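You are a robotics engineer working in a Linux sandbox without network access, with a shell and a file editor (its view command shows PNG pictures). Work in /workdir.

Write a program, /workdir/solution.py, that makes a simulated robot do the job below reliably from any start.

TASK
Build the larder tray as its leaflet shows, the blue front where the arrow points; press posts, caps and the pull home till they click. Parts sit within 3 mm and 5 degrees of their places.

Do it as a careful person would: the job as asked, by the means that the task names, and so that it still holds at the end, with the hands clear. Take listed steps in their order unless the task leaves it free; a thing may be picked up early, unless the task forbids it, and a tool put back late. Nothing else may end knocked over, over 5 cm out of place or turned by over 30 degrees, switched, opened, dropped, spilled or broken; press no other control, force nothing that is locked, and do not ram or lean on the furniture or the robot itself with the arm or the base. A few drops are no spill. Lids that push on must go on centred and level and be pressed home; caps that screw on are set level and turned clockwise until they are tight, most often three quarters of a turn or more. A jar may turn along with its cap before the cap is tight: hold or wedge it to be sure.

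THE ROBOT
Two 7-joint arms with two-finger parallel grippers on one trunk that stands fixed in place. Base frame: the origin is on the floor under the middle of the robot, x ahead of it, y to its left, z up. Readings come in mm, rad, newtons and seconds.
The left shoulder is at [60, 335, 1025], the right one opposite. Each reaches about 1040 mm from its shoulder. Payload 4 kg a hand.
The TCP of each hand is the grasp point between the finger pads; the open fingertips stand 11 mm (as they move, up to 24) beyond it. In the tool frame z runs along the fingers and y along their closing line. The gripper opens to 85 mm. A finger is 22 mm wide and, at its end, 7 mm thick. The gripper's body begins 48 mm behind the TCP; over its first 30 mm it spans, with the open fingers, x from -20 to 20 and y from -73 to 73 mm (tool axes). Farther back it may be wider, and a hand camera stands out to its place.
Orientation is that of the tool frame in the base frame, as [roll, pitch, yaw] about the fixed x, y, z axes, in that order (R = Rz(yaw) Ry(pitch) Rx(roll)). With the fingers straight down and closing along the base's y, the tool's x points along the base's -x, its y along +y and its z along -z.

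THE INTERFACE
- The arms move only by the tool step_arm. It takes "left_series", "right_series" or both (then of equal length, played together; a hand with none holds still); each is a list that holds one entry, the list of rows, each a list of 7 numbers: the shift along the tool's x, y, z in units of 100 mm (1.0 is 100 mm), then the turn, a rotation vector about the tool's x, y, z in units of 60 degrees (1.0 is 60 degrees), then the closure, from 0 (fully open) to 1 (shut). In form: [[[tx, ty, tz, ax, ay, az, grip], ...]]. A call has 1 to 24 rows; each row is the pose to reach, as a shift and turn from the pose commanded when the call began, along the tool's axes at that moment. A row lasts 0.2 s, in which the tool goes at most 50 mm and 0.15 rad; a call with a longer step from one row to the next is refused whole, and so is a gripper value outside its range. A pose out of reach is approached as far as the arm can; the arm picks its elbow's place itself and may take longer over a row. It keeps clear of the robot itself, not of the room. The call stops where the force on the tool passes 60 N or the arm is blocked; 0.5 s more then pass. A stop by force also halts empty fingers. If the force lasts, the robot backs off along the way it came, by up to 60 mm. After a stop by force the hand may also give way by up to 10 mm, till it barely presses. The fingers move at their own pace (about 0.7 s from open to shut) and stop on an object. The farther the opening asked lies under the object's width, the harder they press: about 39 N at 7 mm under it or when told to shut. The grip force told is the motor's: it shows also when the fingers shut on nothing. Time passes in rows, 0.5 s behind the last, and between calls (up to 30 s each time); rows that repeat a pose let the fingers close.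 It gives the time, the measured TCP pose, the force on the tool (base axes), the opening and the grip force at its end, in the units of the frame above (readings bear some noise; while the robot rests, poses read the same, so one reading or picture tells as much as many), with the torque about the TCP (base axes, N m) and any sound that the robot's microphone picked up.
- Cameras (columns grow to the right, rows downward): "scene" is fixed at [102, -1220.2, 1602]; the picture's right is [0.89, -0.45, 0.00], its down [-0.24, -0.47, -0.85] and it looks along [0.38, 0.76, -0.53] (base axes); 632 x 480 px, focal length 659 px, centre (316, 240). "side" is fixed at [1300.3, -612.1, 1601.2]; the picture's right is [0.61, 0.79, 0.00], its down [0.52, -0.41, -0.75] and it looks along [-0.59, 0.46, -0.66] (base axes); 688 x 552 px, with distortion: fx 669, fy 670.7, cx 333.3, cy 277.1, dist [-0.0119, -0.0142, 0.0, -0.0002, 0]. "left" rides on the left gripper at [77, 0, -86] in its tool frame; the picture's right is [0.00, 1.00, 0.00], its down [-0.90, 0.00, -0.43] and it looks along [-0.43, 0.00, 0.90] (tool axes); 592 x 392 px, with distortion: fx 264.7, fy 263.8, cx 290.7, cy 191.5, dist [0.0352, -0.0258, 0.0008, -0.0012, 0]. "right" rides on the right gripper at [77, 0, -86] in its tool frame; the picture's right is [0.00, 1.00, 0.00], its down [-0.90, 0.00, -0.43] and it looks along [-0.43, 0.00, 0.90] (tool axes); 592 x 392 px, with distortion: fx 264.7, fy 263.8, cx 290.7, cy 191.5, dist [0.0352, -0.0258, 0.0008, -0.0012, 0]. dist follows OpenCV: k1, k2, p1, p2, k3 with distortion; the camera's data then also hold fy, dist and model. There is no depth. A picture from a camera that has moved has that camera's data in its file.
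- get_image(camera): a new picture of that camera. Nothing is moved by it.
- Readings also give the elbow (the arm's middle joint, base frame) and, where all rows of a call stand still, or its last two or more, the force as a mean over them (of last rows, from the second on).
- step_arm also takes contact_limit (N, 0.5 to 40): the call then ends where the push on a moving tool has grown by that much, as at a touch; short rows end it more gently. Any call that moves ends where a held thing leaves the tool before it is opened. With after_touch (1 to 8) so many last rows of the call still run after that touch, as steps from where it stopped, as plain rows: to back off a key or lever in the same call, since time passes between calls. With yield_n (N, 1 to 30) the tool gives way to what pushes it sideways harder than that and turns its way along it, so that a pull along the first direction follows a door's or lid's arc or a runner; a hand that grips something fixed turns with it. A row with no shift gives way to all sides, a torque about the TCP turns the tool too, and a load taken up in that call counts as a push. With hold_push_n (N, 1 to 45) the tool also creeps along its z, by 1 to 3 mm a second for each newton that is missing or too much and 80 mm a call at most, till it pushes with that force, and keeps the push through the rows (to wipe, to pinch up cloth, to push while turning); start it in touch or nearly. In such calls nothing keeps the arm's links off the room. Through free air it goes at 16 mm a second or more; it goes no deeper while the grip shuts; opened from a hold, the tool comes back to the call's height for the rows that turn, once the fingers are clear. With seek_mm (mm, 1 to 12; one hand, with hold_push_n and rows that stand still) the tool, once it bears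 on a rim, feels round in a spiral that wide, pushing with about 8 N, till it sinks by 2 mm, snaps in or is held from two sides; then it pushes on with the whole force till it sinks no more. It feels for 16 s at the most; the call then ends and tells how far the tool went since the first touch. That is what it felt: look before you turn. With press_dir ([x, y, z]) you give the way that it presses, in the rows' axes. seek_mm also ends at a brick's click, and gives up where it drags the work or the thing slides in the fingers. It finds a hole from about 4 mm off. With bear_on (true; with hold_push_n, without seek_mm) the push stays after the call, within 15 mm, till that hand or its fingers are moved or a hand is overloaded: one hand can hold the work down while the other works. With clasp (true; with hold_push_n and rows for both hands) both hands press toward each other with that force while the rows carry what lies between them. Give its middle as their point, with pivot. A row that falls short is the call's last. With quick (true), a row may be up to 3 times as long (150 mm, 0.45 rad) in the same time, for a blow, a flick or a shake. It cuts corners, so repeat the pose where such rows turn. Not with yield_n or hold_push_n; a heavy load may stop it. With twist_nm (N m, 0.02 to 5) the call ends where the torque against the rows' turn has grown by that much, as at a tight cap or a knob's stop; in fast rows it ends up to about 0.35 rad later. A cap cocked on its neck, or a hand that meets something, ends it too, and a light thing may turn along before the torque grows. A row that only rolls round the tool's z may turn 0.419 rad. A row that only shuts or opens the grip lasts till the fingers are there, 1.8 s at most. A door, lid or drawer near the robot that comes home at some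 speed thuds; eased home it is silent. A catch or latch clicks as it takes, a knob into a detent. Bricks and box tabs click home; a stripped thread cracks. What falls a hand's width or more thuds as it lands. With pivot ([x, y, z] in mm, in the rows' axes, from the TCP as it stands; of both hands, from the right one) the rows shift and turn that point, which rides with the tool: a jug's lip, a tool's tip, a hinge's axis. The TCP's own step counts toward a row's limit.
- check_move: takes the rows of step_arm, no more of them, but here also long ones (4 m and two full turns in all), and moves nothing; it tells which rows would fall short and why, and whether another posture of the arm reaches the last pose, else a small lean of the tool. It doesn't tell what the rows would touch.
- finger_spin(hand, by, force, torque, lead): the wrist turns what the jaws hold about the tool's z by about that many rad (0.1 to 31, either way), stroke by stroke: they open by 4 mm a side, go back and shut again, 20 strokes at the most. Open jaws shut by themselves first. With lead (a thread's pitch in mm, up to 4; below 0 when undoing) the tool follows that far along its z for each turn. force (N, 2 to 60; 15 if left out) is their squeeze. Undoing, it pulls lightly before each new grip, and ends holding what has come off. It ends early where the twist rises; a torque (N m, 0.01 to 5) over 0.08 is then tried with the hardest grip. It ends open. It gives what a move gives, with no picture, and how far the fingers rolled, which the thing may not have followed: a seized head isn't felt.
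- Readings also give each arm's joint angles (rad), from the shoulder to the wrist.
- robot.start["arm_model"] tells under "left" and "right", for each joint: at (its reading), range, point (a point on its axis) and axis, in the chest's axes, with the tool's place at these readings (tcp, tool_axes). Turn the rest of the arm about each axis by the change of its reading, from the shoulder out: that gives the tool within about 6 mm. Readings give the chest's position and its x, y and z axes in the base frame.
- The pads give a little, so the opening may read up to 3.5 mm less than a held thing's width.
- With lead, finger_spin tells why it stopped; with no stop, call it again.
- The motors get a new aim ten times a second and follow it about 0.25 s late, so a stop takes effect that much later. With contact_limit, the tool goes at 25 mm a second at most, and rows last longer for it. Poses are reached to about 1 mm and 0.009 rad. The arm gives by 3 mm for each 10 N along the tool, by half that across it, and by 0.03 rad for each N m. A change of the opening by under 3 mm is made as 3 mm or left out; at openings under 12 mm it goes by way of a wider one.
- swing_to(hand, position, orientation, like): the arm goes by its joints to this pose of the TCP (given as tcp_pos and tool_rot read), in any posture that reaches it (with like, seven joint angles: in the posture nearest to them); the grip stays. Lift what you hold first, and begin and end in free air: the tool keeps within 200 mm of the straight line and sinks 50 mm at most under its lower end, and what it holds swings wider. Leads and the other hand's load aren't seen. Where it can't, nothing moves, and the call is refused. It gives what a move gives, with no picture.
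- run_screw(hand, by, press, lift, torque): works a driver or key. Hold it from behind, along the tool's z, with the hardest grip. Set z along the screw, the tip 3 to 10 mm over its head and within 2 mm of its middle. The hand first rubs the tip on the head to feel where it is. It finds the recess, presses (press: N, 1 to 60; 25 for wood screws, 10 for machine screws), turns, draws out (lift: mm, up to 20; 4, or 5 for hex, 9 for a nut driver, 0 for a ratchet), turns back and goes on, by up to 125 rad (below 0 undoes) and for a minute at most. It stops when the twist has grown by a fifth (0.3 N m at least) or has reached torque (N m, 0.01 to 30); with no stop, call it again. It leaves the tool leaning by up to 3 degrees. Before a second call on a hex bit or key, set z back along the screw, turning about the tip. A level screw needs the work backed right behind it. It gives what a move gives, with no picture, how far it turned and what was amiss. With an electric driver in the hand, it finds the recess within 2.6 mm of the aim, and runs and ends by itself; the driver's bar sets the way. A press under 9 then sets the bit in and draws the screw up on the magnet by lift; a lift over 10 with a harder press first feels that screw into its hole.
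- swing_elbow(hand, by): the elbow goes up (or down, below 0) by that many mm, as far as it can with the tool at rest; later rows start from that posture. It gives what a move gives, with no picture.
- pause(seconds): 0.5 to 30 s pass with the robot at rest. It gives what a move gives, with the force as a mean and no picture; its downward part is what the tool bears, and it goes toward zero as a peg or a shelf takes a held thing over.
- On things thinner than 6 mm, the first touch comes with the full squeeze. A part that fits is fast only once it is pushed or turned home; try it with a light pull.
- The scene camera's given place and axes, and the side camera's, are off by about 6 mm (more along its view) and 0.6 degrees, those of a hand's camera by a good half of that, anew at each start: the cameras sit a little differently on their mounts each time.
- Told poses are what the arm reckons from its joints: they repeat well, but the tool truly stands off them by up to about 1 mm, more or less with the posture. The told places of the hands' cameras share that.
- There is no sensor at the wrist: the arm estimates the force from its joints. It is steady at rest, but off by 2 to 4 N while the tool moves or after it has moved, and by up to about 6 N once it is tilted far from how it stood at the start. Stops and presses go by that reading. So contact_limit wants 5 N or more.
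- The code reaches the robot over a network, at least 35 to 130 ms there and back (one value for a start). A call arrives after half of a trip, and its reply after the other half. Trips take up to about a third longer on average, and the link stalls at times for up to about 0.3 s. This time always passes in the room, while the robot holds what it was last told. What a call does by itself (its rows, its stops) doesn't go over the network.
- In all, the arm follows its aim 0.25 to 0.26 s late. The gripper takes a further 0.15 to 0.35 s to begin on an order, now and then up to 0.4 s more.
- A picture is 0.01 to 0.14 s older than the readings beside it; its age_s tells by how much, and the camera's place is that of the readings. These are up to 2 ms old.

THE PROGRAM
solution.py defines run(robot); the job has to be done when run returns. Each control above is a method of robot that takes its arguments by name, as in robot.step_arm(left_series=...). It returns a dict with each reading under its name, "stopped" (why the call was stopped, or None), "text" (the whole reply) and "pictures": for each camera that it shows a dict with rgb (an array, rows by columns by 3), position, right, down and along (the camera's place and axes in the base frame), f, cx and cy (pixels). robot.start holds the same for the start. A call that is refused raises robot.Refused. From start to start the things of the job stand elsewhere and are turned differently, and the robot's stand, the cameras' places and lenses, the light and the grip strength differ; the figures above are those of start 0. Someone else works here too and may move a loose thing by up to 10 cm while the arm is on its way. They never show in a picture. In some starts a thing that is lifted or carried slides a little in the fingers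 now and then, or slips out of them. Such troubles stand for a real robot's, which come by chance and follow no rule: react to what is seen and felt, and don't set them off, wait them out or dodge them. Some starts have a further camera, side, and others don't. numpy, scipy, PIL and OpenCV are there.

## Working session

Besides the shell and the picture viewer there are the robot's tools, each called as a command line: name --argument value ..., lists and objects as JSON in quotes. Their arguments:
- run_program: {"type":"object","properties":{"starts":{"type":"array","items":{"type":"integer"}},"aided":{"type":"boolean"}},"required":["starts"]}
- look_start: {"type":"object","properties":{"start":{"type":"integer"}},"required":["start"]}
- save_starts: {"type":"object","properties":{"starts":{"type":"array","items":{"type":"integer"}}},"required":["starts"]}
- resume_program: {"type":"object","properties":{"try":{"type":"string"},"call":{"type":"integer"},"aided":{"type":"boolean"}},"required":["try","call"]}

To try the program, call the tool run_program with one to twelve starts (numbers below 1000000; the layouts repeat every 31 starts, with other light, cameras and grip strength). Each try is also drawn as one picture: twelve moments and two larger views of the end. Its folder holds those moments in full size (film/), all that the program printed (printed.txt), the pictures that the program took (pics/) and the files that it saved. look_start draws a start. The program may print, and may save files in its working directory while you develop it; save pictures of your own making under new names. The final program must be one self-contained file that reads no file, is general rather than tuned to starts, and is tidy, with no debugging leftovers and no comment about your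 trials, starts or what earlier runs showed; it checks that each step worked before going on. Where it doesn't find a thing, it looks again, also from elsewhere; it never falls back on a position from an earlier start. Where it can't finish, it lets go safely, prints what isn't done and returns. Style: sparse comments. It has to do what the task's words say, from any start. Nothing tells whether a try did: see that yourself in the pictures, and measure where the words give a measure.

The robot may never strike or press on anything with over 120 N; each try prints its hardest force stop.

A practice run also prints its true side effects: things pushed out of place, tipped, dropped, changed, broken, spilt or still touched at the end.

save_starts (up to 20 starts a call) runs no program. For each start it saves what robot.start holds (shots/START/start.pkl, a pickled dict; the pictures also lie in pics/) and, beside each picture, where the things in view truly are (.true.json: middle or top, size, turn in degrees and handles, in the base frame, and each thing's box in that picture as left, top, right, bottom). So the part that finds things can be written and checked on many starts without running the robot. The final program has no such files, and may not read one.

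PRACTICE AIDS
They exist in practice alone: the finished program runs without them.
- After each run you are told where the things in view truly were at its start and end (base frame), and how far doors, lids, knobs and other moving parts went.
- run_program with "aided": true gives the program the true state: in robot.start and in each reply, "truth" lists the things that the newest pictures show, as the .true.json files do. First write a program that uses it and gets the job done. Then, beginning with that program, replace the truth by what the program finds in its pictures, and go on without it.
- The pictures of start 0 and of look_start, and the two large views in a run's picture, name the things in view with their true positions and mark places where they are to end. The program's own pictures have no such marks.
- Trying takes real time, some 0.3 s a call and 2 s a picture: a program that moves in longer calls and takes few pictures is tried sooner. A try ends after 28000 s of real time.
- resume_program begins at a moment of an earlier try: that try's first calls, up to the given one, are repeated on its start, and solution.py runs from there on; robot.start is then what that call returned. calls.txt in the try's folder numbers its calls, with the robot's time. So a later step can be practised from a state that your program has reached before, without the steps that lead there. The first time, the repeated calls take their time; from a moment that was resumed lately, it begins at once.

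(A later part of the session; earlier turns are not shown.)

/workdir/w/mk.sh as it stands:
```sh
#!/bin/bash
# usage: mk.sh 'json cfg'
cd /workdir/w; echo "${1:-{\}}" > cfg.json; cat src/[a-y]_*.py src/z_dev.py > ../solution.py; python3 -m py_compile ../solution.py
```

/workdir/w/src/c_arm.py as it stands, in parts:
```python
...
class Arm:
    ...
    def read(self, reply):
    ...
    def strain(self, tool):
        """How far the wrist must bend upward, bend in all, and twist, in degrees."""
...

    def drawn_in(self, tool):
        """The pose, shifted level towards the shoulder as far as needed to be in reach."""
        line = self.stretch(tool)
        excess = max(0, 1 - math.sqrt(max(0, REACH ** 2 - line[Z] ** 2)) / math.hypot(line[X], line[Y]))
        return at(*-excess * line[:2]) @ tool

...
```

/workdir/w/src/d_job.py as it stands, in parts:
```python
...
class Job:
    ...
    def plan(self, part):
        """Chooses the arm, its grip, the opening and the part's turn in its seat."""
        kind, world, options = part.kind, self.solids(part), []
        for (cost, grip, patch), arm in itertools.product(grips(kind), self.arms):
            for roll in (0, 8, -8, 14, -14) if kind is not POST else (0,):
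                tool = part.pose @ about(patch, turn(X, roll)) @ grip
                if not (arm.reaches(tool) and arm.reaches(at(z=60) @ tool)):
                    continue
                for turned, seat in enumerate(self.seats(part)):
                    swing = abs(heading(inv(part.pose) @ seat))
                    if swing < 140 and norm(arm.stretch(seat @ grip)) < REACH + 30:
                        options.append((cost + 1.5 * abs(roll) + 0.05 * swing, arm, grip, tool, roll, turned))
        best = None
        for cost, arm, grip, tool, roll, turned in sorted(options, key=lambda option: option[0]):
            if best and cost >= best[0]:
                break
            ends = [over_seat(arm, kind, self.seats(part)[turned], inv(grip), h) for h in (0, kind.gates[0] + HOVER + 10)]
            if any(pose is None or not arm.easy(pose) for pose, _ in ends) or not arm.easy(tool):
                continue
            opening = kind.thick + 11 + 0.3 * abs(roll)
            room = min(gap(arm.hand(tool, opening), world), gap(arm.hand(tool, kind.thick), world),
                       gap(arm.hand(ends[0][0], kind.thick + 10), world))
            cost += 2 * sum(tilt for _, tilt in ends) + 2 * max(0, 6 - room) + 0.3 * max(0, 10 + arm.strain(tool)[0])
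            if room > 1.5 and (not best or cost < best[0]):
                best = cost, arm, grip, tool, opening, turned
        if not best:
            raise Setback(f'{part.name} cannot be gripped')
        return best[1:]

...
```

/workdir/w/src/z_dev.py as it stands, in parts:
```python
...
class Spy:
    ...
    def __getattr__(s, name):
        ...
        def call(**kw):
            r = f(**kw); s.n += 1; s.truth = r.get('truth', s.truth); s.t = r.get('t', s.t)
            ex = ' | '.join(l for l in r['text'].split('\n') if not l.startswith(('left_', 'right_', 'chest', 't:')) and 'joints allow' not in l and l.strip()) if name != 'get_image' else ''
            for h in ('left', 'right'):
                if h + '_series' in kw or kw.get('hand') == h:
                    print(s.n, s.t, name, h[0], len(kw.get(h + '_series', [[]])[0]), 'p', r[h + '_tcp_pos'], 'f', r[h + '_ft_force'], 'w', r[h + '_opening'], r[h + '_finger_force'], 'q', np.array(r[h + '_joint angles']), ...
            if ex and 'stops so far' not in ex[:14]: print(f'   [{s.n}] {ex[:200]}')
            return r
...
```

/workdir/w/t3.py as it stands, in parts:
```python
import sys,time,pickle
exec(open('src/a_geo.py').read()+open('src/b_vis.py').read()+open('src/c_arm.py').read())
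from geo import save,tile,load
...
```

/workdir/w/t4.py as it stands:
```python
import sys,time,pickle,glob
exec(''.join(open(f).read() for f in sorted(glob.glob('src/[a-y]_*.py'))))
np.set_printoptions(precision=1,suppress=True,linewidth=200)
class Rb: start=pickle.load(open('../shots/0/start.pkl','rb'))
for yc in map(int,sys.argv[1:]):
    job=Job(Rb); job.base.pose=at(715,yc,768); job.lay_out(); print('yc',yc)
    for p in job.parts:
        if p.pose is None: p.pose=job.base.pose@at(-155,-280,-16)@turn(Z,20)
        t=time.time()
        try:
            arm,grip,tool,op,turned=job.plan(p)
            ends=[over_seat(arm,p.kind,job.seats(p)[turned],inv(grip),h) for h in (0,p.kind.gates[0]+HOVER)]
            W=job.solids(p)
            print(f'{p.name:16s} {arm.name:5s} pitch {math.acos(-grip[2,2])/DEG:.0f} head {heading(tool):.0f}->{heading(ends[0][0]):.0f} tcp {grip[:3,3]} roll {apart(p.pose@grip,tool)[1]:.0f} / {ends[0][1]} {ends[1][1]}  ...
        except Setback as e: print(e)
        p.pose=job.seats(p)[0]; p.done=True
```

View /workdir/start0/pics/000_scene.png

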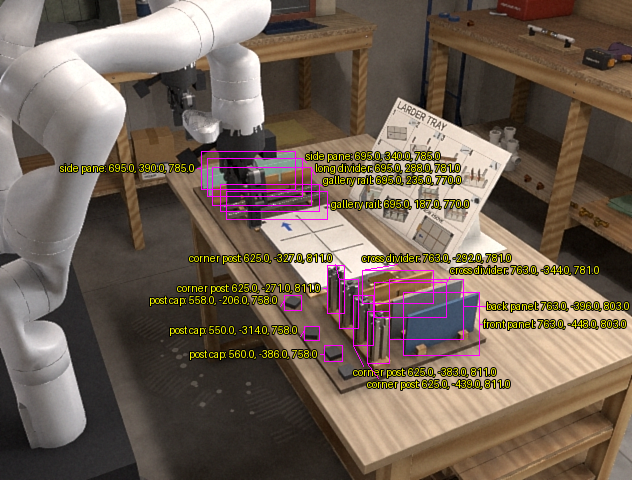

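View /workdir/start0/pics/000_side.png

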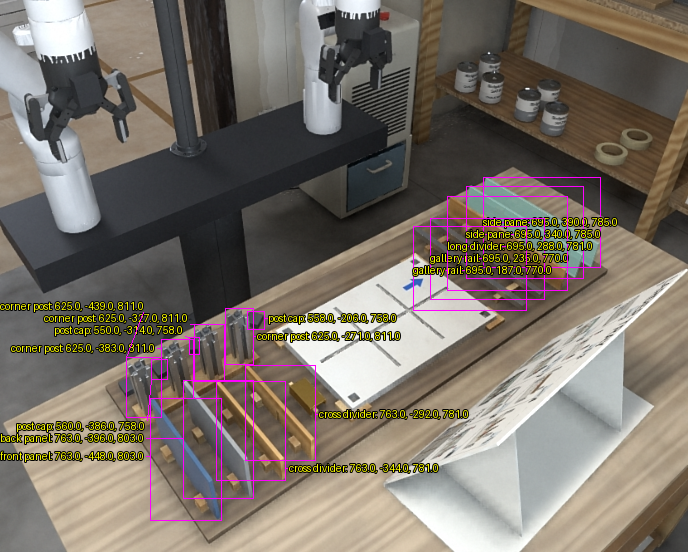

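```bash
cd /workdir/w; python3 - <<'E'
import re
p='src/d_job.py'; s=open(p).read()
s=s.replace("""            cost += 2 * sum(tilt for _, tilt in ends) + 2 * max(0, 6 - room) + 0.3 * max(0, 10 + arm.strain(tool)[0])
""","""            cost += 2 * sum(tilt for _, tilt in ends) + 2 * max(0, 6 - room) + arm.effort(tool) + arm.effort(ends[0][0])
""")
open(p,'w').write(s)
p='src/c_arm.py'; s=open(p).read()
s=s.replace("""    def drawn_in(self""","""    def effort(self, tool):
        upward, _, twist = self.strain(tool)
        return 0.3 * max(0, upward + 10) + 0.15 * max(0, twist - 45)

    def drawn_in(self""")
open(p,'w').write(s)
E
python3 t4.py -30 70 -130; ./mk.sh '{"stop":"long divider"}'
```

```text
yc -30
post 1           left  pitch 35 head -90->-0 tcp [ 0.   3.4 85. ] roll 0 / 0.0 0.0 strain [-47.2  60.   33.1] [-23.5  26.5  14.5] room 24.1 40.0 0.0s
post 2           right pitch 20 head 90->-0 tcp [-0.  -1.9 85.3] roll 0 / 0.0 0.0 strain [-55.7  63.1  89.5] [-51.2  51.5  10.3] room 15.0 40.0 0.0s
post 3           right pitch 20 head 90->90 tcp [-0.  -1.9 85.3] roll 0 / 0.0 0.0 strain [-58.9  66.5  94.6] [-57.1  62.8  47. ] room 13.7 40.0 0.0s
post 4           right pitch 20 head 0->0 tcp [-1.9  0.  85.3] roll 0 / 0.0 0.0 strain [-25.2  25.6  11.6] [-27.2  28.   15.6] room 39.7 40.0 0.0s
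long divider     left  pitch 20 head 0->-90 tcp [-3.7  0.  50.7] roll 0 / 0.0 0.0 strain [-25.6  25.7   4. ] [-63.1  71.3  54.7] room 11.6 20.0 0.1s
cross divider 1  right pitch 20 head 0->0 tcp [-33.7   0.   50.7] roll 0 / 0.0 0.0 strain [-30.7  30.8   3.3] [-34.2  35.6  21.8] room 10.0 12.0 0.1s
cross divider 2  right pitch 10 head 1->0 tcp [-23.9   0.   50. ] roll 8 / 0.0 0.0 strain [-50.9  52.1   2.7] [-63.2  63.8  27.6] room 4.7 5.8 0.4s
side pane 1      left  pitch 45 head 0->-98 tcp [-6.6  0.  57.1] roll 0 / 7.75 8.5 strain [23.7 23.7  1.2] [-41.4  71.1  48.2] room 8.0 14.2 1.0s
side pane 2      left  pitch 20 head 0->-90 tcp [-3.7  0.  58.7] roll 0 / 0.0 0.0 strain [-26.9  27.    5.6] [-49.1  54.9  55.6] room 36.0 25.0 0.1s
back panel       right pitch 20 head 0->0 tcp [-3.7  0.  94.7] roll 0 / 0.0 0.0 strain [-40.9  40.9   5.2] [-38.4  38.8  12.7] room 15.8 22.0 0.1s
front panel      right pitch 25 head 0->0 tcp [-4.6  0.  94.8] roll 0 / 0.0 0.0 strain [-32.3  32.8   9.2] [-55.4  60.2  29. ] room 40.0 22.0 0.1s
rail 1           right pitch 40 head 7->96 tcp [ 3.1  0.  21.8] roll 8 / 6.75 7.5 strain [-37.6  56.6  25.6] [-48.4  76.8  50.4] room 4.4 17.6 1.1s
rail 2           left  pitch 20 head 0->-90 tcp [-4.8  0.  19.8] roll 0 / 0.0 0.0 strain [-23.8  24.1   8.9] [-53.4  59.5  54.7] room 5.3 15.2 0.1s
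cap 1            left  pitch 20 head -70->-0 tcp [ 0.   5.  28.3] roll 0 / 0.0 0.0 strain [-56.5  57.4  15.8] [-59.3  60.   13.7] room 3.0 5.5 0.0s
cap 2            right pitch 20 head 20->0 tcp [-5.   0.  28.3] roll 0 / 0.0 0.0 strain [-6.8 10.2 20.9] [-55.6  56.   10.1] room 3.0 5.5 0.0s
cap 3            right pitch 20 head 20->0 tcp [-5.   0.  28.3] roll 0 / 0.0 0.0 strain [-6.8 10.2 20.9] [-55.9  59.6  35.1] room 3.0 5.5 0.1s
cap 4            left  pitch 20 head -70->-90 tcp [ 0.   5.  28.3] roll 0 / 0.0 0.0 strain [-56.5  57.4  15.8] [-67.   74.1  40.9] room 3.0 5.5 0.1s
pull cannot be gripped
yc 70
post 1           left  pitch 20 head -90->-0 tcp [ 0.   1.9 85.3] roll 0 / 0.0 0.0 strain [-61.7  67.6  42.7] [-49.5  49.7   7.7] room 25.5 40.0 0.0s
post 2           left  pitch 35 head -90->-0 tcp [ 0.   3.4 85. ] roll 0 / 0.0 0.0 strain [-42.4  55.7  37.3] [-43.6  50.1  22.1] room 24.1 40.0 0.0s
post 3           right pitch 25 head 90->90 tcp [-0.  -2.4 85.4] roll 0 / 0.0 0.0 strain [-51.7  62.8  85.2] [-59.2  67.5  37.9] room 12.3 40.0 0.0s
post 4           right pitch 20 head 0->0 tcp [-1.9  0.  85.3] roll 0 / 0.0 0.0 strain [-23.4  23.4   1. ] [-32.8  34.5  24.4] room 39.7 40.0 0.0s
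long divider     left  pitch 20 head 0->-90 tcp [-3.7  0.  50.7] roll 0 / 0.0 0.0 strain [-25.9  26.    5.4] [-59.   66.9  63.7] room 11.6 20.0 0.1s
cross divider 1  right pitch 20 head 0->0 tcp [-33.7   0.   50.7] roll 0 / 0.0 0.0 strain [-33.3  33.7  11.6] [-42.8  44.9  28.1] room 10.0 12.0 0.1s
cross divider 2  right pitch 20 head 3->0 tcp [-25.7   0.   50.7] roll 8 / 0.0 0.0 strain [-34.4  36.9   5.6] [-56.7  59.9  31.6] room 2.9 4.0 0.3s
side pane 1      left  pitch 30 head 0->-93 tcp [-5.4  0.  58.7] roll 0 / 5.75 8.25 strain [-9.1 11.2 10.8] [-58.   77.4  58.4] room 12.3 21.2 1.1s
side pane 2      left  pitch 20 head 0->-90 tcp [-3.7  0.  58.7] roll 0 / 0.0 0.0 strain [-30.2  30.8  14.4] [-46.9  53.2  65. ] room 36.0 25.0 0.1s
back panel       right pitch 20 head 0->0 tcp [-3.7  0.  94.7] roll 0 / 0.0 0.0 strain [-40.4  40.4   2.7] [-43.8  45.   19.9] room 15.8 22.0 0.1s
front panel      right pitch 45 head 0->0 tcp [-6.6  0.  93.1] roll 0 / 0.0 0.0 strain [9.6 9.7 1.7] [-33.9  52.   28.8] room 40.0 22.0 0.1s
rail 1           left  pitch 35 head 6->-94 tcp [ 3.5  0.  22.4] roll 8 / 6.25 7.0 strain [6.1 8.7 4.9] [-53.9  79.2  54.5] room 5.6 17.7 0.8s
rail 2           left  pitch 20 head 0->-90 tcp [-4.8  0.  19.8] roll 0 / 0.0 0.0 strain [-22.4  22.4   0.5] [-51.3  58.   64. ] room 5.3 15.2 0.1s
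cap 1            left  pitch 20 head 20->0 tcp [-5.   0.  28.3] roll 0 / 0.0 0.0 strain [-61.4  69.8  61.5] [-54.   54.2   7.6] room 3.0 5.5 0.0s
cap 2            right pitch 20 head 20->0 tcp [-5.   0.  28.3] roll 0 / 0.0 0.0 strain [-6.7  7.2  7.6] [-62.7  63.8  15.9] room 3.0 5.5 0.0s
cap 3            left  pitch 20 head 20->0 tcp [-5.   0.  28.3] roll 0 / 0.0 0.0 strain [-61.4  69.8  61.5] [-31.3  31.7  11.5] room 3.0 5.5 0.1s
cap 4            left  pitch 20 head -70->-90 tcp [ 0.   5.  28.3] roll 0 / 0.0 0.0 strain [-40.4  41.8  22. ] [-58.4  64.7  49.7] room 3.0 5.5 0.1s
pull cannot be gripped
yc -130
post 1           right pitch 25 head -90->-0 tcp [ 0.   2.4 85.4] roll 0 / 0.0 0.0 strain [-52.1  63.1  85.8] [-58.2  61.1  20.3] room 25.7 40.0 0.0s
post 2           right pitch 20 head -90->-0 tcp [ 0.   1.9 85.3] roll 0 / 0.0 0.0 strain [-51.7  58.8  80.3] [-48.   48.1   3.5] room 25.5 40.0 0.0s
post 3           right pitch 20 head -90->-0 tcp [ 0.   1.9 85.3] roll 0 / 0.0 0.0 strain [-50.2  57.1  74.7] [-40.8  43.3  31.1] room 16.6 40.0 0.0s
post 4           right pitch 20 head 0->0 tcp [-1.9  0.  85.3] roll 0 / 0.0 0.0 strain [-29.8  31.1  21.1] [-24.2  24.3   5.4] room 39.7 40.0 0.0s
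long divider     left  pitch 30 head 0->-90 tcp [-5.4  0.  50.7] roll 0 / 0.0 0.0 strain [-9.5 12.7 13.8] [-56.1  71.2  43.4] room 9.6 20.0 0.1s
cross divider 1  right pitch 20 head 0->0 tcp [-33.7   0.   50.7] roll 0 / 0.0 0.0 strain [-31.1  31.2   5.3] [-28.5  29.1  13.9] room 10.0 12.0 0.1s
cross divider 2  right pitch 10 head 1->0 tcp [-23.9   0.   50. ] roll 8 / 0.0 0.0 strain [-50.5  51.3  10.9] [-53.8  54.1  21.1] room 4.7 5.8 0.4s
side pane 1      right pitch 40 head 0->94 tcp [-6.5  0.  57.8] roll 0 / 4.25 6.25 strain [-40.6  56.   31. ] [-48.9  82.1  56.8] room 9.7 17.6 0.6s
side pane 2      left  pitch 20 head 0->-90 tcp [-3.7  0.  58.7] roll 0 / 0.0 0.0 strain [-26.6  26.7   3.7] [-55.1  60.5  47. ] room 36.0 25.0 0.1s
back panel       right pitch 20 head 0->0 tcp [-3.7  0.  94.7] roll 0 / 0.0 0.0 strain [-44.2  44.7  12.6] [-35.6  35.7   4.3] room 15.8 22.0 0.1s
front panel      right pitch 20 head 0->0 tcp [-3.7  0.  94.7] roll 0 / 0.0 0.0 strain [-47.1  47.9  16.1] [-52.4  54.5  25.7] room 40.0 22.0 0.1s
rail 1           right pitch 30 head 5->93 tcp [-7.1  0.  19.7] roll 8 / 5.5 6.5 strain [-38.1  48.9  27.4] [-59.3  82.7  60.8] room 2.6 14.8 1.1s
rail 2           left  pitch 20 head 0->-90 tcp [-4.8  0.  19.8] roll 0 / 0.0 0.0 strain [-28.2  29.2  17.5] [-59.2  65.1  46. ] room 5.3 15.2 0.1s
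cap 1            right pitch 25 head 20->0 tcp [-5.7  0.  28.4] roll 0 / 0.0 0.0 strain [-3.3 15.7 35.7] [-62.5  65.8  19.7] room 2.9 5.5 0.0s
cap 2            right pitch 20 head 20->0 tcp [-5.   0.  28.3] roll 0 / 0.0 0.0 strain [-11.   16.3  33.7] [-52.5  52.5   3.5] room 3.0 5.5 0.0s
cap 3            right pitch 20 head 20->0 tcp [-5.   0.  28.3] roll 0 / 0.0 0.0 strain [-11.   16.3  33.7] [-45.5  48.   30.7] room 3.0 5.5 0.1s
cap 4            right pitch 20 head 20->0 tcp [-5.   0.  28.3] roll 0 / 0.0 0.0 strain [-11.   16.3  33.7] [-30.   30.    5.3] room 3.0 5.5 0.1s
pull cannot be gripped
```

run_program --starts '[0]' --aided true

```text
start 0: the program ran to its end; ended at 263 s after 165 calls; force stops 0; side effects: none; picture: runs/010_start0/film.png
truly, at the start (base frame, mm): side pane middle [695.0, 390.0, 785.0], turned 0.0 degrees; gallery rail middle [695.0, 235.0, 770.0], turned 0.0 degrees; side pane middle [695.0, 340.0, 785.0], turned 0.0 degrees; gallery rail middle [695.0, 187.0, 770.0], turned 0.0 degrees; front panel middle [763.0, -448.0, 803.0], turned -90.0 degrees; back panel middle [763.0, -396.0, 803.0], turned -90.0 degrees; long divider middle [695.0, 288.0, 781.0], turned 0.0 degrees; cross divider middle [763.0, -344.0, 781.0], turned -90.0 degrees; cross divider middle [763.0, -292.0, 781.0], turned -90.0 degrees; corner post middle [625.0, -271.0, 811.0], turned -90.0 degrees; post cap middle [550.0, -314.0, 758.0], turned -34.0 degrees; corner post middle [625.0, -327.0, 811.0], turned -90.0 degrees; post cap middle [558.0, -206.0, 758.0], turned 123.0 degrees; corner post middle [625.0, -383.0, 811.0], turned -90.0 degrees; post cap middle [560.0, -386.0, 758.0], turned -90.0 degrees; corner post middle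 [625.0, -439.0, 811.0], turned -90.0 degrees
truly, at the end (base frame, mm): side pane middle [695.0, 390.0, 785.0], turned 0.0 degrees; gallery rail middle [695.0, 235.0, 770.0], turned 0.0 degrees; side pane middle [695.0, 340.0, 785.0], turned 0.0 degrees; gallery rail middle [695.0, 187.0, 770.0], turned 0.0 degrees; front panel middle [763.0, -448.0, 803.0], turned -90.0 degrees; back panel middle [763.0, -396.0, 803.0], turned -90.0 degrees; long divider middle [695.0, 288.0, 781.0], turned 0.0 degrees; cross divider middle [763.0, -344.0, 781.0], turned -90.0 degrees; cross divider middle [763.0, -292.0, 781.0], turned -90.0 degrees; corner post middle [805.0, 119.0, 814.0], turned 0.0 degrees; post cap middle [550.0, -314.0, 758.0], turned -34.0 degrees; corner post middle [805.0, -181.0, 814.0], turned 180.0 degrees; post cap middle [558.0, -206.0, 758.0], turned 123.0 degrees; corner post middle [625.0, 120.0, 814.0], turned -91.0 degrees; post cap middle [560.0, -386.0, 758.0], turned -90.0 degrees; corner post middle [625.0, -180.0, 814.0], turned -91.0 degrees
 plan post 2: right pitch 20 head 90 tcp [-0.   -1.9  85.35] roll 0 strain [-55.63  63.04  89.44] (37.0, 3) (0.0s)
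  fit[60] t=107 post 2 q=0.72/0.97 moved[-0.07  0.2  -0.32  0.19  0.01  0.12]  true[ 0.39  0.04 -0.1 ] yaw -90.0 tilt 0
  fit[69] t=123 post 2 q=0.74/0.98 moved[-0.19  0.8   2.52 -0.3   0.22  0.01] seat[ 0.29  0.69 25.85 -0.41 -0.08  0.13] true[ 0.33 -0.11 -1.26] yaw 180.0 tilt 0
  fit[74] t=128 post 2 q=0.76/0.96 moved[ 0.54 -0.12 -0.59 -0.02 -0.14 -0.05] seat[ 0.3   0.02  4.47 -0.15  0.    0.06] true[ 0.35 -0.02 -0.88] yaw 180.0 tilt 0
  fit[79] t=133 post 2 q=0.75/0.97 moved[ 0.48  0.14  1.42 -0.07 -0.09 -0.25] seat[ 0.29  0.09  1.42 -0.07 -0.09 -0.27] true[ 0.29  0.09 -0.84] yaw 180.0 tilt 0
   [88] heard: snap
== post 3 call 90 t=151.5 real=179
  plan post 3: right pitch 20 head 90 tcp [-0.   -1.9  85.35] roll 0 strain [-58.8   66.41  94.54] (37.0, 0) (0.0s)
  fit[93] t=156 post 3 q=0.72/0.00 moved[-0.14  0.6  -0.46  0.43 -0.13  0.02]  true[ 0.61 -0.18  0.05] yaw -90.0 tilt 0
  fit[101] t=172 post 3 q=0.76/0.96 moved[ 0.16 -1.04  1.71  0.03  0.17 -0.06] seat[ 1.21 -0.71 27.05  0.25 -0.02  0.09] true[ 0.18  0.12 -0.47] yaw -90.0 tilt 0
  fit[104] t=174 post 3 q=0.79/0.96 moved[ 0.38  0.42 -0.58  0.   -0.14 -0.1 ] seat[ 0.43  0.71 24.78  0.26 -0.05  0.04] true[-0.02  0.7  -0.19] yaw -90.0 tilt 0
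  fit[109] t=179 post 3 q=0.75/0.94 moved[-0.09 -0.14  0.05 -0.04  0.04 -0.14] seat[ 0.01 -0.52  4.81 -0.24  0.15 -0.09] true[ 0.15  0.5  -0.23] yaw -90.0 tilt 0
  fit[114] t=184 post 3 q=0.84/0.93 moved[ 0.15 -0.73  0.65 -0.04 -0.06  0.77] seat[ 0.37 -0.7   0.65 -0.04 -0.06  0.76] true[ 0.18  0.87 -0.07] yaw -90.0 tilt 0
   [127] heard: snap
== post 4 call 130 t=209.1 real=263
  plan post 4: right pitch 20 head -0 tcp [-1.9   0.   85.35] roll 0 strain [-25.12  25.59  11.59] (37.0, 0) (0.0s)
  fit[133] t=214 post 4 q=0.78/0.93 moved[-0.22  0.39 -0.44 -0.05  0.34  0.11]  true[ 0.35 -0.35  0.02] yaw -90.0 tilt 0
  fit[141] t=230 post 4 q=0.73/0.97 moved[-0.09 -0.35  1.62  0.36 -0.13 -0.19] seat[ 0.13  0.83 25.56  0.39 -0.13 -0.08] true[ 0.2  -0.39 -0.97] yaw -90.0 tilt 0
  fit[146] t=235 post 4 q=0.76/0.97 moved[-0.32  0.5   0.01 -0.08  0.02  0.08] seat[-0.28  0.37  4.97 -0.18  0.06  0.01] true[ 0.51 -0.33 -0.39] yaw -90.0 tilt 0
  fit[151] t=241 post 4 q=0.85/0.97 moved[-0.14  0.13  1.02 -0.03  0.16 -0.23] seat[-0.27  0.11  1.02 -0.03  0.16 -0.27] true[ 0.29  0.03 -0.44] yaw -90.0 tilt 0
   [163] heard: snap
== long divider call 165 t=263.2 real=337
```

```bash
cd /workdir/runs/010_start0; head -20 printed.txt; cut -c1-200 moves.txt | sed -n 14,75p; ls
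```

```text
[714.92 -30.16 767.92] -0.046606838607064 [array([-1.27,  1.72,  3.55]), array([-0.8 , -0.75, -3.33])]
== post 1 call 24 t=52.6 real=32
  plan post 1: left pitch 35 head -90 tcp [ 0.    3.37 85.  ] roll 0 strain [-47.15  59.96  33.12] (37.0, 1) (0.0s)
  fit[27] t=60 post 1 q=0.85/0.74 moved[-0.31  0.94 -0.18  0.35  0.12  0.11]  true[ 0.48 -0.57 -0.23] yaw -90.0 tilt 0
  fit[35] t=74 post 1 q=0.80/0.98 moved[ 1.25 -0.25  2.2  -0.18 -0.57 -0.36] seat[ 2.01 -0.78 25.68 -0.13 -0.65 -0.41] true[ 0.56 -0.73 -0.1 ] yaw 0.0 tilt 0
  fit[40] t=79 post 1 q=0.74/0.98 moved[ 1.24 -0.53 -1.04 -0.03 -0.55  0.05] seat[ 1.61 -0.34  3.92  0.06 -0.72  0.06] true[-0.19 -1.34  0.66] yaw 0.0 tilt 0
  fit[45] t=84 post 1 q=0.70/0.97 moved[-0.35  0.33  0.21  0.23 -0.1  -0.1 ] seat[-0.03  0.44  0.21  0.23 -0.1  -0.05] true[ 0.35 -0.89  0.37] yaw 0.0 tilt 0
   [55] heard: snap
== post 2 call 57 t=102.0 real=102
  plan post 2: right pitch 20 head 90 tcp [-0.   -1.9  85.35] roll 0 strain [-55.63  63.04  89.44] (37.0, 3) (0.0s)
  fit[60] t=107 post 2 q=0.72/0.97 moved[-0.07  0.2  -0.32  0.19  0.01  0.12]  true[ 0.39  0.04 -0.1 ] yaw -90.0 tilt 0
  fit[69] t=123 post 2 q=0.74/0.98 moved[-0.19  0.8   2.52 -0.3   0.22  0.01] seat[ 0.29  0.69 25.85 -0.41 -0.08  0.13] true[ 0.33 -0.11 -1.26] yaw 180.0 tilt 0
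  fit[74] t=128 post 2 q=0.76/0.96 moved[ 0.54 -0.12 -0.59 -0.02 -0.14 -0.05] seat[ 0.3   0.02  4.47 -0.15  0.    0.06] true[ 0.35 -0.02 -0.88] yaw 180.0 tilt 0
  fit[79] t=133 post 2 q=0.75/0.97 moved[ 0.48  0.14  1.42 -0.07 -0.09 -0.25] seat[ 0.29  0.09  1.42 -0.07 -0.09 -0.27] true[ 0.29  0.09 -0.84] yaw 180.0 tilt 0
   [88] heard: snap
== post 3 call 90 t=151.5 real=179
  plan post 3: right pitch 20 head 90 tcp [-0.   -1.9  85.35] roll 0 strain [-58.8   66.41  94.54] (37.0, 0) (0.0s)
  fit[93] t=156 post 3 q=0.72/0.00 moved[-0.14  0.6  -0.46  0.43 -0.13  0.02]  true[ 0.61 -0.18  0.05] yaw -90.0 tilt 0
  fit[101] t=172 post 3 q=0.76/0.96 moved[ 0.16 -1.04  1.71  0.03  0.17 -0.06] seat[ 1.21 -0.71 27.05  0.25 -0.02  0.09] true[ 0.18  0.12 -0.47] yaw -90.0 tilt 0
  fit[104] t=174 post 3 q=0.79/0.96 moved[ 0.38  0.42 -0.58  0.   -0.14 -0.1 ] seat[ 0.43  0.71 24.78  0.26 -0.05  0.04] true[-0.02  0.7  -0.19] yaw -90.0 tilt 0
22 48.0 step_arm r 11 p [586.5, -30.1, 882.9] f [1.2, -3.0, -0.4] w 85.2 0.1 q [ 1.55  1.04  1.16  2.03  0.65 -0.22 -1.71] 
24 52.6 step_arm r 13 p [500.6, -420.3, 1045.8] f [-1.0, -1.8, -0.5] w 85.2 0.0 q [-0.73  0.1  -0.48  1.87 -0.09  0.77  0.32] 
25 58.7 step_arm l 20 p [624.7, -266.8, 909.0] f [0.2, -2.1, 0.5] w 85.2 0.1 q [ 0.55  1.22 -0.48  0.43 -0.03  1.14  0.94] 
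26 60.1 step_arm l 1 p [624.7, -266.7, 909.0] f [0.0, -2.1, 0.1] w 37.2 0.1 q [ 0.55  1.22 -0.48  0.44 -0.03  1.14  0.94] 
28 62.1 step_arm l 5 p [624.4, -267.4, 848.4] f [-1.5, -2.4, 0.4] w 37.2 0.0 q [ 0.53  1.27 -0.49  0.54 -0.03  1.    0.98] 
29 63.3 step_arm l 1 p [624.2, -267.5, 848.5] f [-1.6, -2.5, 0.4] w 25.9 39.0 q [ 0.53  1.27 -0.49  0.54 -0.03  1.    0.98] 
30 64.5 step_arm l 3 p [624.2, -267.5, 848.5] f [-1.8, -2.5, 0.9] w 25.9 39.4 q [ 0.53  1.27 -0.49  0.54 -0.03  1.    0.98] 
31 66.0 step_arm l 4 p [624.6, -267.7, 876.8] f [-1.3, -0.5, -1.4] w 25.9 38.8 q [ 0.54  1.24 -0.48  0.49 -0.03  1.06  0.96] 
32 69.3 step_arm l 13 p [802.0, 120.9, 876.4] f [-1.3, -1.3, -1.4] w 25.9 38.6 q [ 0.54  0.92  0.38  1.2  -0.17  0.48 -0.26] 
33 74.0 step_arm r 16 p [777.3, 13.8, 858.1] f [0.0, -4.3, 1.2] w 85.2 0.0 q [-0.29  1.6  -1.32  0.97  0.11  0.63  1.52] 
36 75.5 step_arm l 2 p [801.4, 119.6, 875.5] f [-2.3, -1.8, -1.2] w 25.9 39.0 q [ 0.54  0.92  0.38  1.2  -0.18  0.49 -0.26] 
37 77.0 step_arm l 4 p [801.6, 119.6, 863.1] f [-1.9, -1.4, -1.2] w 25.9 39.6 q [ 0.53  0.93  0.38  1.21 -0.18  0.46 -0.26] 
38 78.8 step_arm l 6 p [801.4, 120.0, 855.7] f [-2.4, -1.7, -0.4] w 25.9 39.0 q [ 0.53  0.94  0.37  1.22 -0.18  0.45 -0.26] 
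41 80.8 step_arm l 4 p [801.0, 120.2, 852.0] f [-1.6, 0.3, 1.7] w 25.9 38.6 q [ 0.53  0.94  0.36  1.23 -0.19  0.43 -0.26] 
42 82.0 step_arm l 1 p [800.6, 119.2, 851.1] f [-1.0, -1.5, 0.7] w 36.4 0.0 q [ 0.52  0.94  0.36  1.23 -0.19  0.43 -0.26] 
43 83.7 step_arm l 5 p [800.7, 119.6, 901.3] f [-1.6, -2.1, 0.0] w 36.4 0.0 q [ 0.53  0.88  0.37  1.19 -0.17  0.53 -0.26] 
46 85.5 step_arm l 3 p [800.0, 119.5, 923.0] f [-2.1, -1.3, 0.2] w 36.4 0.0 q [ 0.54  0.85  0.39  1.17 -0.16  0.57 -0.26] 
47 87.0 step_arm l 1 p [800.0, 119.6, 922.8] f [-2.2, -1.4, 0.3] w 0.0 29.3 q [ 0.54  0.85  0.38  1.17 -0.16  0.57 -0.26] 
48 88.4 step_arm l 4 p [799.9, 120.3, 898.4] f [-2.1, -1.4, 0.3] w 0.0 28.8 q [ 0.54  0.88  0.38  1.19 -0.16  0.52 -0.26] 
49 89.6 step_arm l 3 p [801.6, 119.4, 897.4] f [-3.3, -1.4, 6.0] w 0.0 28.7 q [ 0.54  0.89  0.38  1.2  -0.16  0.5  -0.26] 
50 90.7 step_arm l 2 p [800.7, 119.5, 897.0] f [-2.5, -2.0, 8.7] w 0.0 28.7 q [ 0.54  0.88  0.38  1.21 -0.16  0.49 -0.26] 
51 91.7 step_arm l 2 p [800.9, 119.6, 896.9] f [-2.3, -2.2, 11.0] w 0.0 29.4 q [ 0.54  0.88  0.38  1.21 -0.16  0.48 -0.26] 
52 92.7 step_arm l 2 p [800.9, 119.2, 896.8] f [-2.2, -2.4, 13.8] w 0.0 28.5 q [ 0.54  0.88  0.38  1.22 -0.16  0.47 -0.26] 
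53 93.8 step_arm l 2 p [801.8, 118.7, 896.8] f [-1.9, -2.9, 16.5] w 0.0 29.1 q [ 0.54  0.88  0.37  1.22 -0.16  0.47 -0.26] 
54 94.8 step_arm l 2 p [800.5, 118.7, 896.5] f [-2.0, -2.7, 19.3] w 0.0 29.0 q [ 0.54  0.88  0.37  1.23 -0.16  0.46 -0.26] 
55 95.9 step_arm l 2 p [800.0, 120.3, 895.7] f [-4.6, -2.1, 21.8] w 0.0 28.1 q [ 0.54  0.88  0.38  1.24 -0.16  0.46 -0.26] heard: snap
56 98.1 step_arm l 8 p [800.4, 119.7, 937.3] f [-1.5, -1.0, 0.2] w 0.0 29.3 q [ 0.54  0.84  0.39  1.14 -0.14  0.62 -0.27] 
57 102.0 step_arm r 16 p [499.2, -419.2, 1045.2] f [-2.5, -2.1, -0.7] w 85.2 0.0 q [-0.73  0.09 -0.48  1.88 -0.09  0.76  0.31] 
58 105.3 step_arm r 13 p [624.3, -329.0, 910.1] f [0.3, 0.6, -0.6] w 85.2 0.1 q [-0.53  0.88 -0.74  1.22  0.21  1.2   1.49] 
59 106.7 step_arm r 1 p [624.2, -329.1, 910.3] f [0.3, 0.6, -0.5] w 36.8 0.0 q [-0.53  0.87 -0.74  1.23  0.21  1.2   1.49] 
61 108.7 step_arm r 5 p [624.3, -329.4, 849.9] f [1.4, 0.6, 0.9] w 36.8 0.1 q [-0.53  0.95 -0.71  1.29  0.24  1.07  1.52] 
62 109.9 step_arm r 1 p [624.4, -329.4, 850.0] f [1.6, 0.6, 1.0] w 25.9 38.4 q [-0.53  0.95 -0.71  1.29  0.24  1.07  1.52] 
63 111.1 step_arm r 3 p [624.4, -329.4, 850.0] f [1.6, 0.6, 1.0] w 25.9 38.5 q [-0.53  0.95 -0.71  1.29  0.24  1.07  1.52] 
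64 112.5 step_arm r 4 p [624.6, -329.2, 877.8] f [0.3, 0.3, 0.6] w 25.9 38.5 q [-0.54  0.92 -0.73  1.26  0.22  1.13  1.51] 
65 116.6 step_arm r 17 p [802.8, -180.7, 876.6] f [1.3, -1.3, -1.0] w 25.9 38.3 q [ 0.22  0.99 -0.04  0.85  0.14  0.96 -0.29] 
66 119.5 step_arm l 1 p [800.0, 119.5, 937.1] f [-2.6, -1.1, 0.5] w 85.2 0.1 q [ 0.54  0.84  0.39  1.14 -0.14  0.62 -0.27] 
67 122.9 step_arm l 10 p [695.3, -179.4, 859.6] f [-4.5, -3.6, 0.3] w 85.2 0.0 q [ 1.48  1.56  1.36  1.2  -0.36  0.31 -1.2 ] 
70 124.7 step_arm r 2 p [802.0, -180.4, 875.1] f [0.5, -2.5, -1.0] w 25.9 38.6 q [ 0.22  0.99 -0.04  0.89  0.14  0.93 -0.3 ] 
71 126.1 step_arm r 4 p [801.0, -180.2, 862.1] f [1.1, -0.2, -1.7] w 25.9 38.8 q [ 0.23  1.   -0.03  0.89  0.14  0.91 -0.31] 
72 127.9 step_arm r 6 p [801.7, -180.5, 855.8] f [0.3, 0.3, -1.6] w 25.9 38.7 q [ 0.22  1.01 -0.04  0.9   0.14  0.9  -0.3 ] 
75 130.0 step_arm r 4 p [802.0, -180.4, 852.9] f [-3.0, 1.5, 0.6] w 25.9 38.4 q [ 0.22  1.01 -0.03  0.9   0.14  0.89 -0.3 ] 
76 131.3 step_arm r 1 p [801.9, -180.5, 850.6] f [0.6, -0.1, 0.0] w 36.4 0.1 q [ 0.22  1.01 -0.03  0.9   0.14  0.89 -0.3 ] 
77 132.9 step_arm r 5 p [801.6, -180.6, 900.7] f [2.4, -1.8, -1.1] w 36.4 0.0 q [ 0.22  0.97 -0.04  0.84  0.13  1.   -0.29] 
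80 134.8 step_arm r 3 p [806.4, -180.9, 923.8] f [-0.7, 0.0, 0.4] w 36.4 0.1 q [ 0.21  0.97 -0.04  0.76  0.13  1.07 -0.27] 
81 136.2 step_arm r 1 p [806.3, -180.9, 923.8] f [-0.7, 0.0, 0.4] w 0.0 28.6 q [ 0.21  0.97 -0.04  0.76  0.13  1.07 -0.27] 
82 137.7 step_arm r 4 p [807.0, -180.8, 901.5] f [1.3, 0.7, -1.2] w 0.0 28.0 q [ 0.21  0.98 -0.04  0.8   0.13  1.02 -0.28] 
83 138.9 step_arm r 3 p [807.8, -180.9, 897.5] f [0.2, -1.2, 4.9] w 0.0 28.6 q [ 0.21  0.98 -0.04  0.81  0.13  1.   -0.28] 
84 139.9 step_arm r 2 p [808.0, -180.8, 897.5] f [-0.2, -1.3, 6.6] w 0.0 28.7 q [ 0.21  0.98 -0.04  0.81  0.13  0.99 -0.28] 
85 140.9 step_arm r 2 p [807.7, -180.9, 897.4] f [-0.2, 0.0, 9.6] w 0.0 28.5 q [ 0.21  0.98 -0.04  0.83  0.13  0.98 -0.28] 
86 141.9 step_arm r 2 p [807.7, -180.9, 897.3] f [-0.6, -0.1, 12.5] w 0.0 28.8 q [ 0.21  0.98 -0.04  0.83  0.13  0.97 -0.28] 
87 143.0 step_arm r 2 p [807.3, -180.8, 897.0] f [0.2, 0.7, 15.9] w 0.0 28.9 q [ 0.21  0.97 -0.04  0.84  0.13  0.96 -0.28] 
88 144.0 step_arm r 2 p [807.1, -180.6, 896.2] f [-0.4, -1.0, 16.4] w 0.0 29.2 q [ 0.21  0.97 -0.04  0.85  0.13  0.96 -0.28] heard: snap
89 146.3 step_arm r 8 p [807.1, -181.6, 938.8] f [0.8, -1.3, -0.8] w 0.0 29.0 q [ 0.21  0.97 -0.04  0.71  0.12  1.13 -0.26] 
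90 151.5 step_arm l 19 p [499.0, 419.8, 1044.8] f [-0.5, -1.2, 0.0] w 85.2 0.1 q [ 0.18  0.07  0.51  1.9  -0.23  0.78  0.44] 
91 155.0 step_arm r 13 p [624.3, -384.3, 910.6] f [-0.9, 0.5, 2.8] w 0.0 28.0 q [-0.6   0.89 -0.71  1.17  0.19  1.26  1.6 ] 
92 156.4 step_arm r 1 p [624.4, -384.4, 910.5] f [-0.4, 0.2, 1.8] w 36.8 0.1 q [-0.6   0.89 -0.71  1.17  0.2   1.26  1.6 ] 
94 158.4 step_arm r 5 p [624.1, -384.7, 849.6] f [-0.6, -2.5, 0.9] w 36.8 0.1 q [-0.6   0.96 -0.69  1.24  0.22  1.13  1.62] 
95 159.8 step_arm r 1 p [624.1, -384.7, 849.8] f [-0.9, -2.6, 1.1] w 25.9 39.5 q [-0.6   0.96 -0.69  1.24  0.22  1.13  1.62] 
96 161.1 step_arm r 3 p [624.0, -384.7, 849.8] f [-0.8, -2.5, 0.9] w 25.9 38.6 q [-0.6   0.96 -0.69  1.24  0.22  1.13  1.62] 
97 162.5 step_arm r 4 p [624.0, -384.6, 877.9] f [-0.8, -0.5, -3.2] w 25.9 39.1 q [-0.6   0.93 -0.7   1.21  0.2   1.19  1.62] 
98 166.1 step_arm r 15 p [625.4, 117.9, 878.6] f [0.0, -0.5, -0.8] w 25.9 39.3 q [ 0.36  1.07 -0.55  0.81  0.21  1.13  0.9 ] 
99 172.1 step_arm l 11 p [569.7, 214.1, 859.5] f [-4.0, -3.6, -0.3] w 85.2 0.1 q [-0.23  0.97  0.2   2.05 -1.72  1.4   2.97] 
calls.txt
film
film.png
moves.txt
p0006.pkl
p0008.pkl
p0010.pkl
p0012.pkl
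p0014.pkl
p0017.pkl
p0019.pkl
p0021.pkl
p0023.pkl
p0027.pkl
p0034.pkl
p0035.pkl
p0039.pkl
p0040.pkl
p0044.pkl
p0045.pkl
p0060.pkl
p0068.pkl
p0069.pkl
p0073.pkl
p0074.pkl
p0078.pkl
p0079.pkl
p0093.pkl
p0100.pkl
p0101.pkl
p0103.pkl
p0104.pkl
p0108.pkl
p0109.pkl
p0113.pkl
p0114.pkl
p0133.pkl
p0140.pkl
p0141.pkl
p0145.pkl
p0146.pkl
p0150.pkl
p0151.pkl
pics
printed.txt
s0024.pkl
s0057.pkl
s0090.pkl
s0130.pkl
s0165.pkl
solution.py
v0027_post1.jpg
v0035_post1.jpg
v0040_post1.jpg
v0045_post1.jpg
v0060_post2.jpg
v0069_post2.jpg
v0074_post2.jpg
v0079_post2.jpg
v0093_post3.jpg
v0101_post3.jpg
v0104_post3.jpg
v0109_post3.jpg
v0114_post3.jpg
v0133_post4.jpg
v0141_post4.jpg
v0146_post4.jpg
v0151_post4.jpg
```

View /workdir/runs/010_start0/film.png

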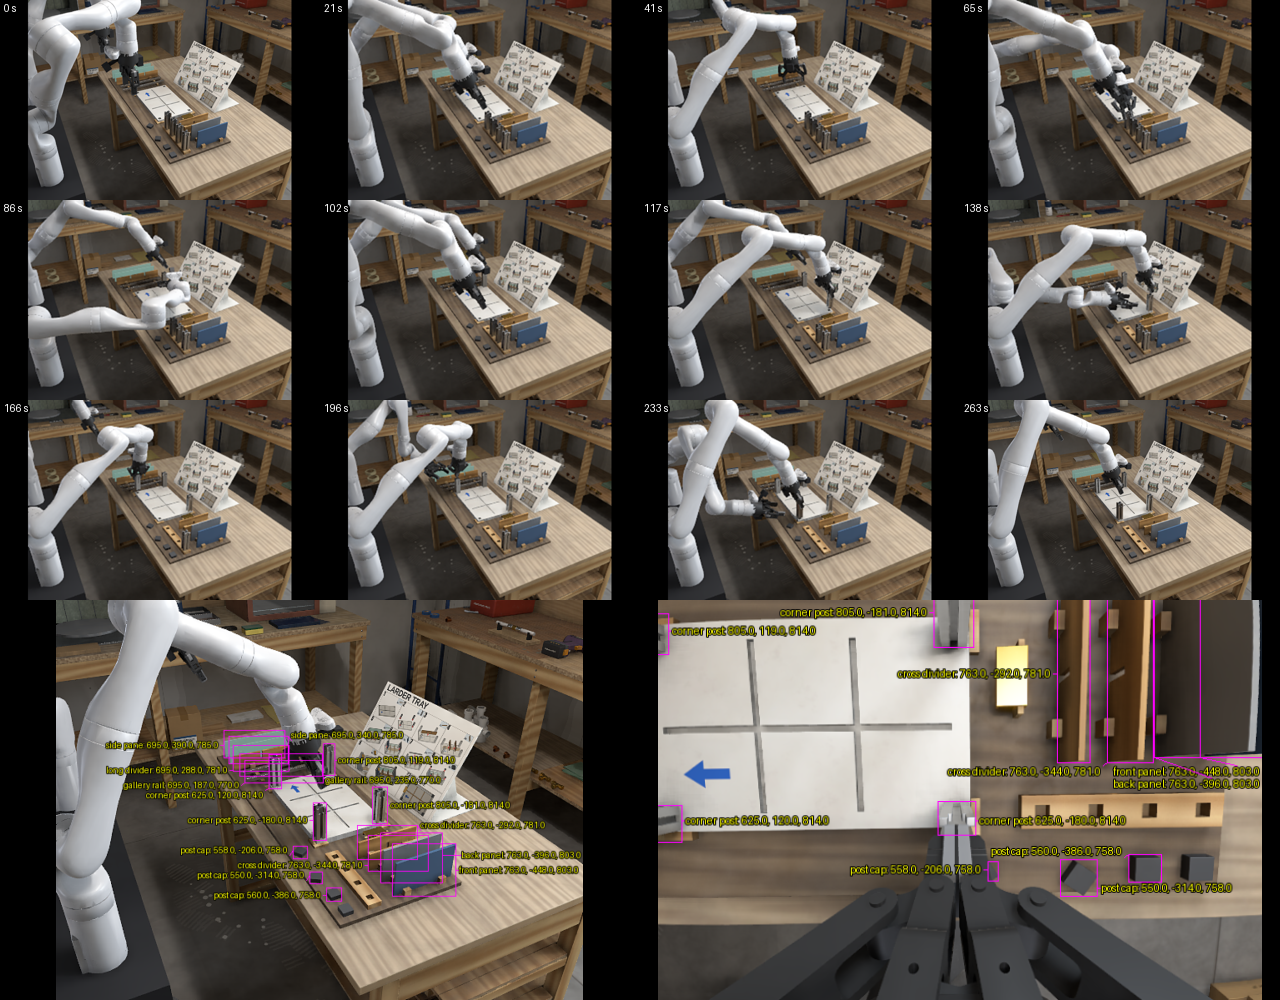

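```bash
cd /workdir/w; python3 - <<'E'
p='src/z_dev.py'; s=open(p).read()
s=s.replace("""'q', np.array(r[h + '_joint angles']), ex""","""'q', np.array(r[h + '_joint angles']), 'e', np.round(r[h + '_elbow']).astype(int), ex""")
open(p,'w').write(s)
E
cd ../runs/010_start0; python3 -c "
import cv2,numpy as np
ims=[cv2.imread(f) for f in ['v0040_post1.jpg','v0074_post2.jpg','v0109_post3.jpg']]
im=np.vstack(ims); cv2.imwrite('/workdir/w/a.png',cv2.resize(im,None,fx=0.7,fy=0.7,interpolation=cv2.INTER_AREA))"; cd /workdir/w; ./mk.sh '{"stop":"cap 1","state":"/workdir/runs/010_start0/s0165.pkl"}'
```

```text
(no output)
```

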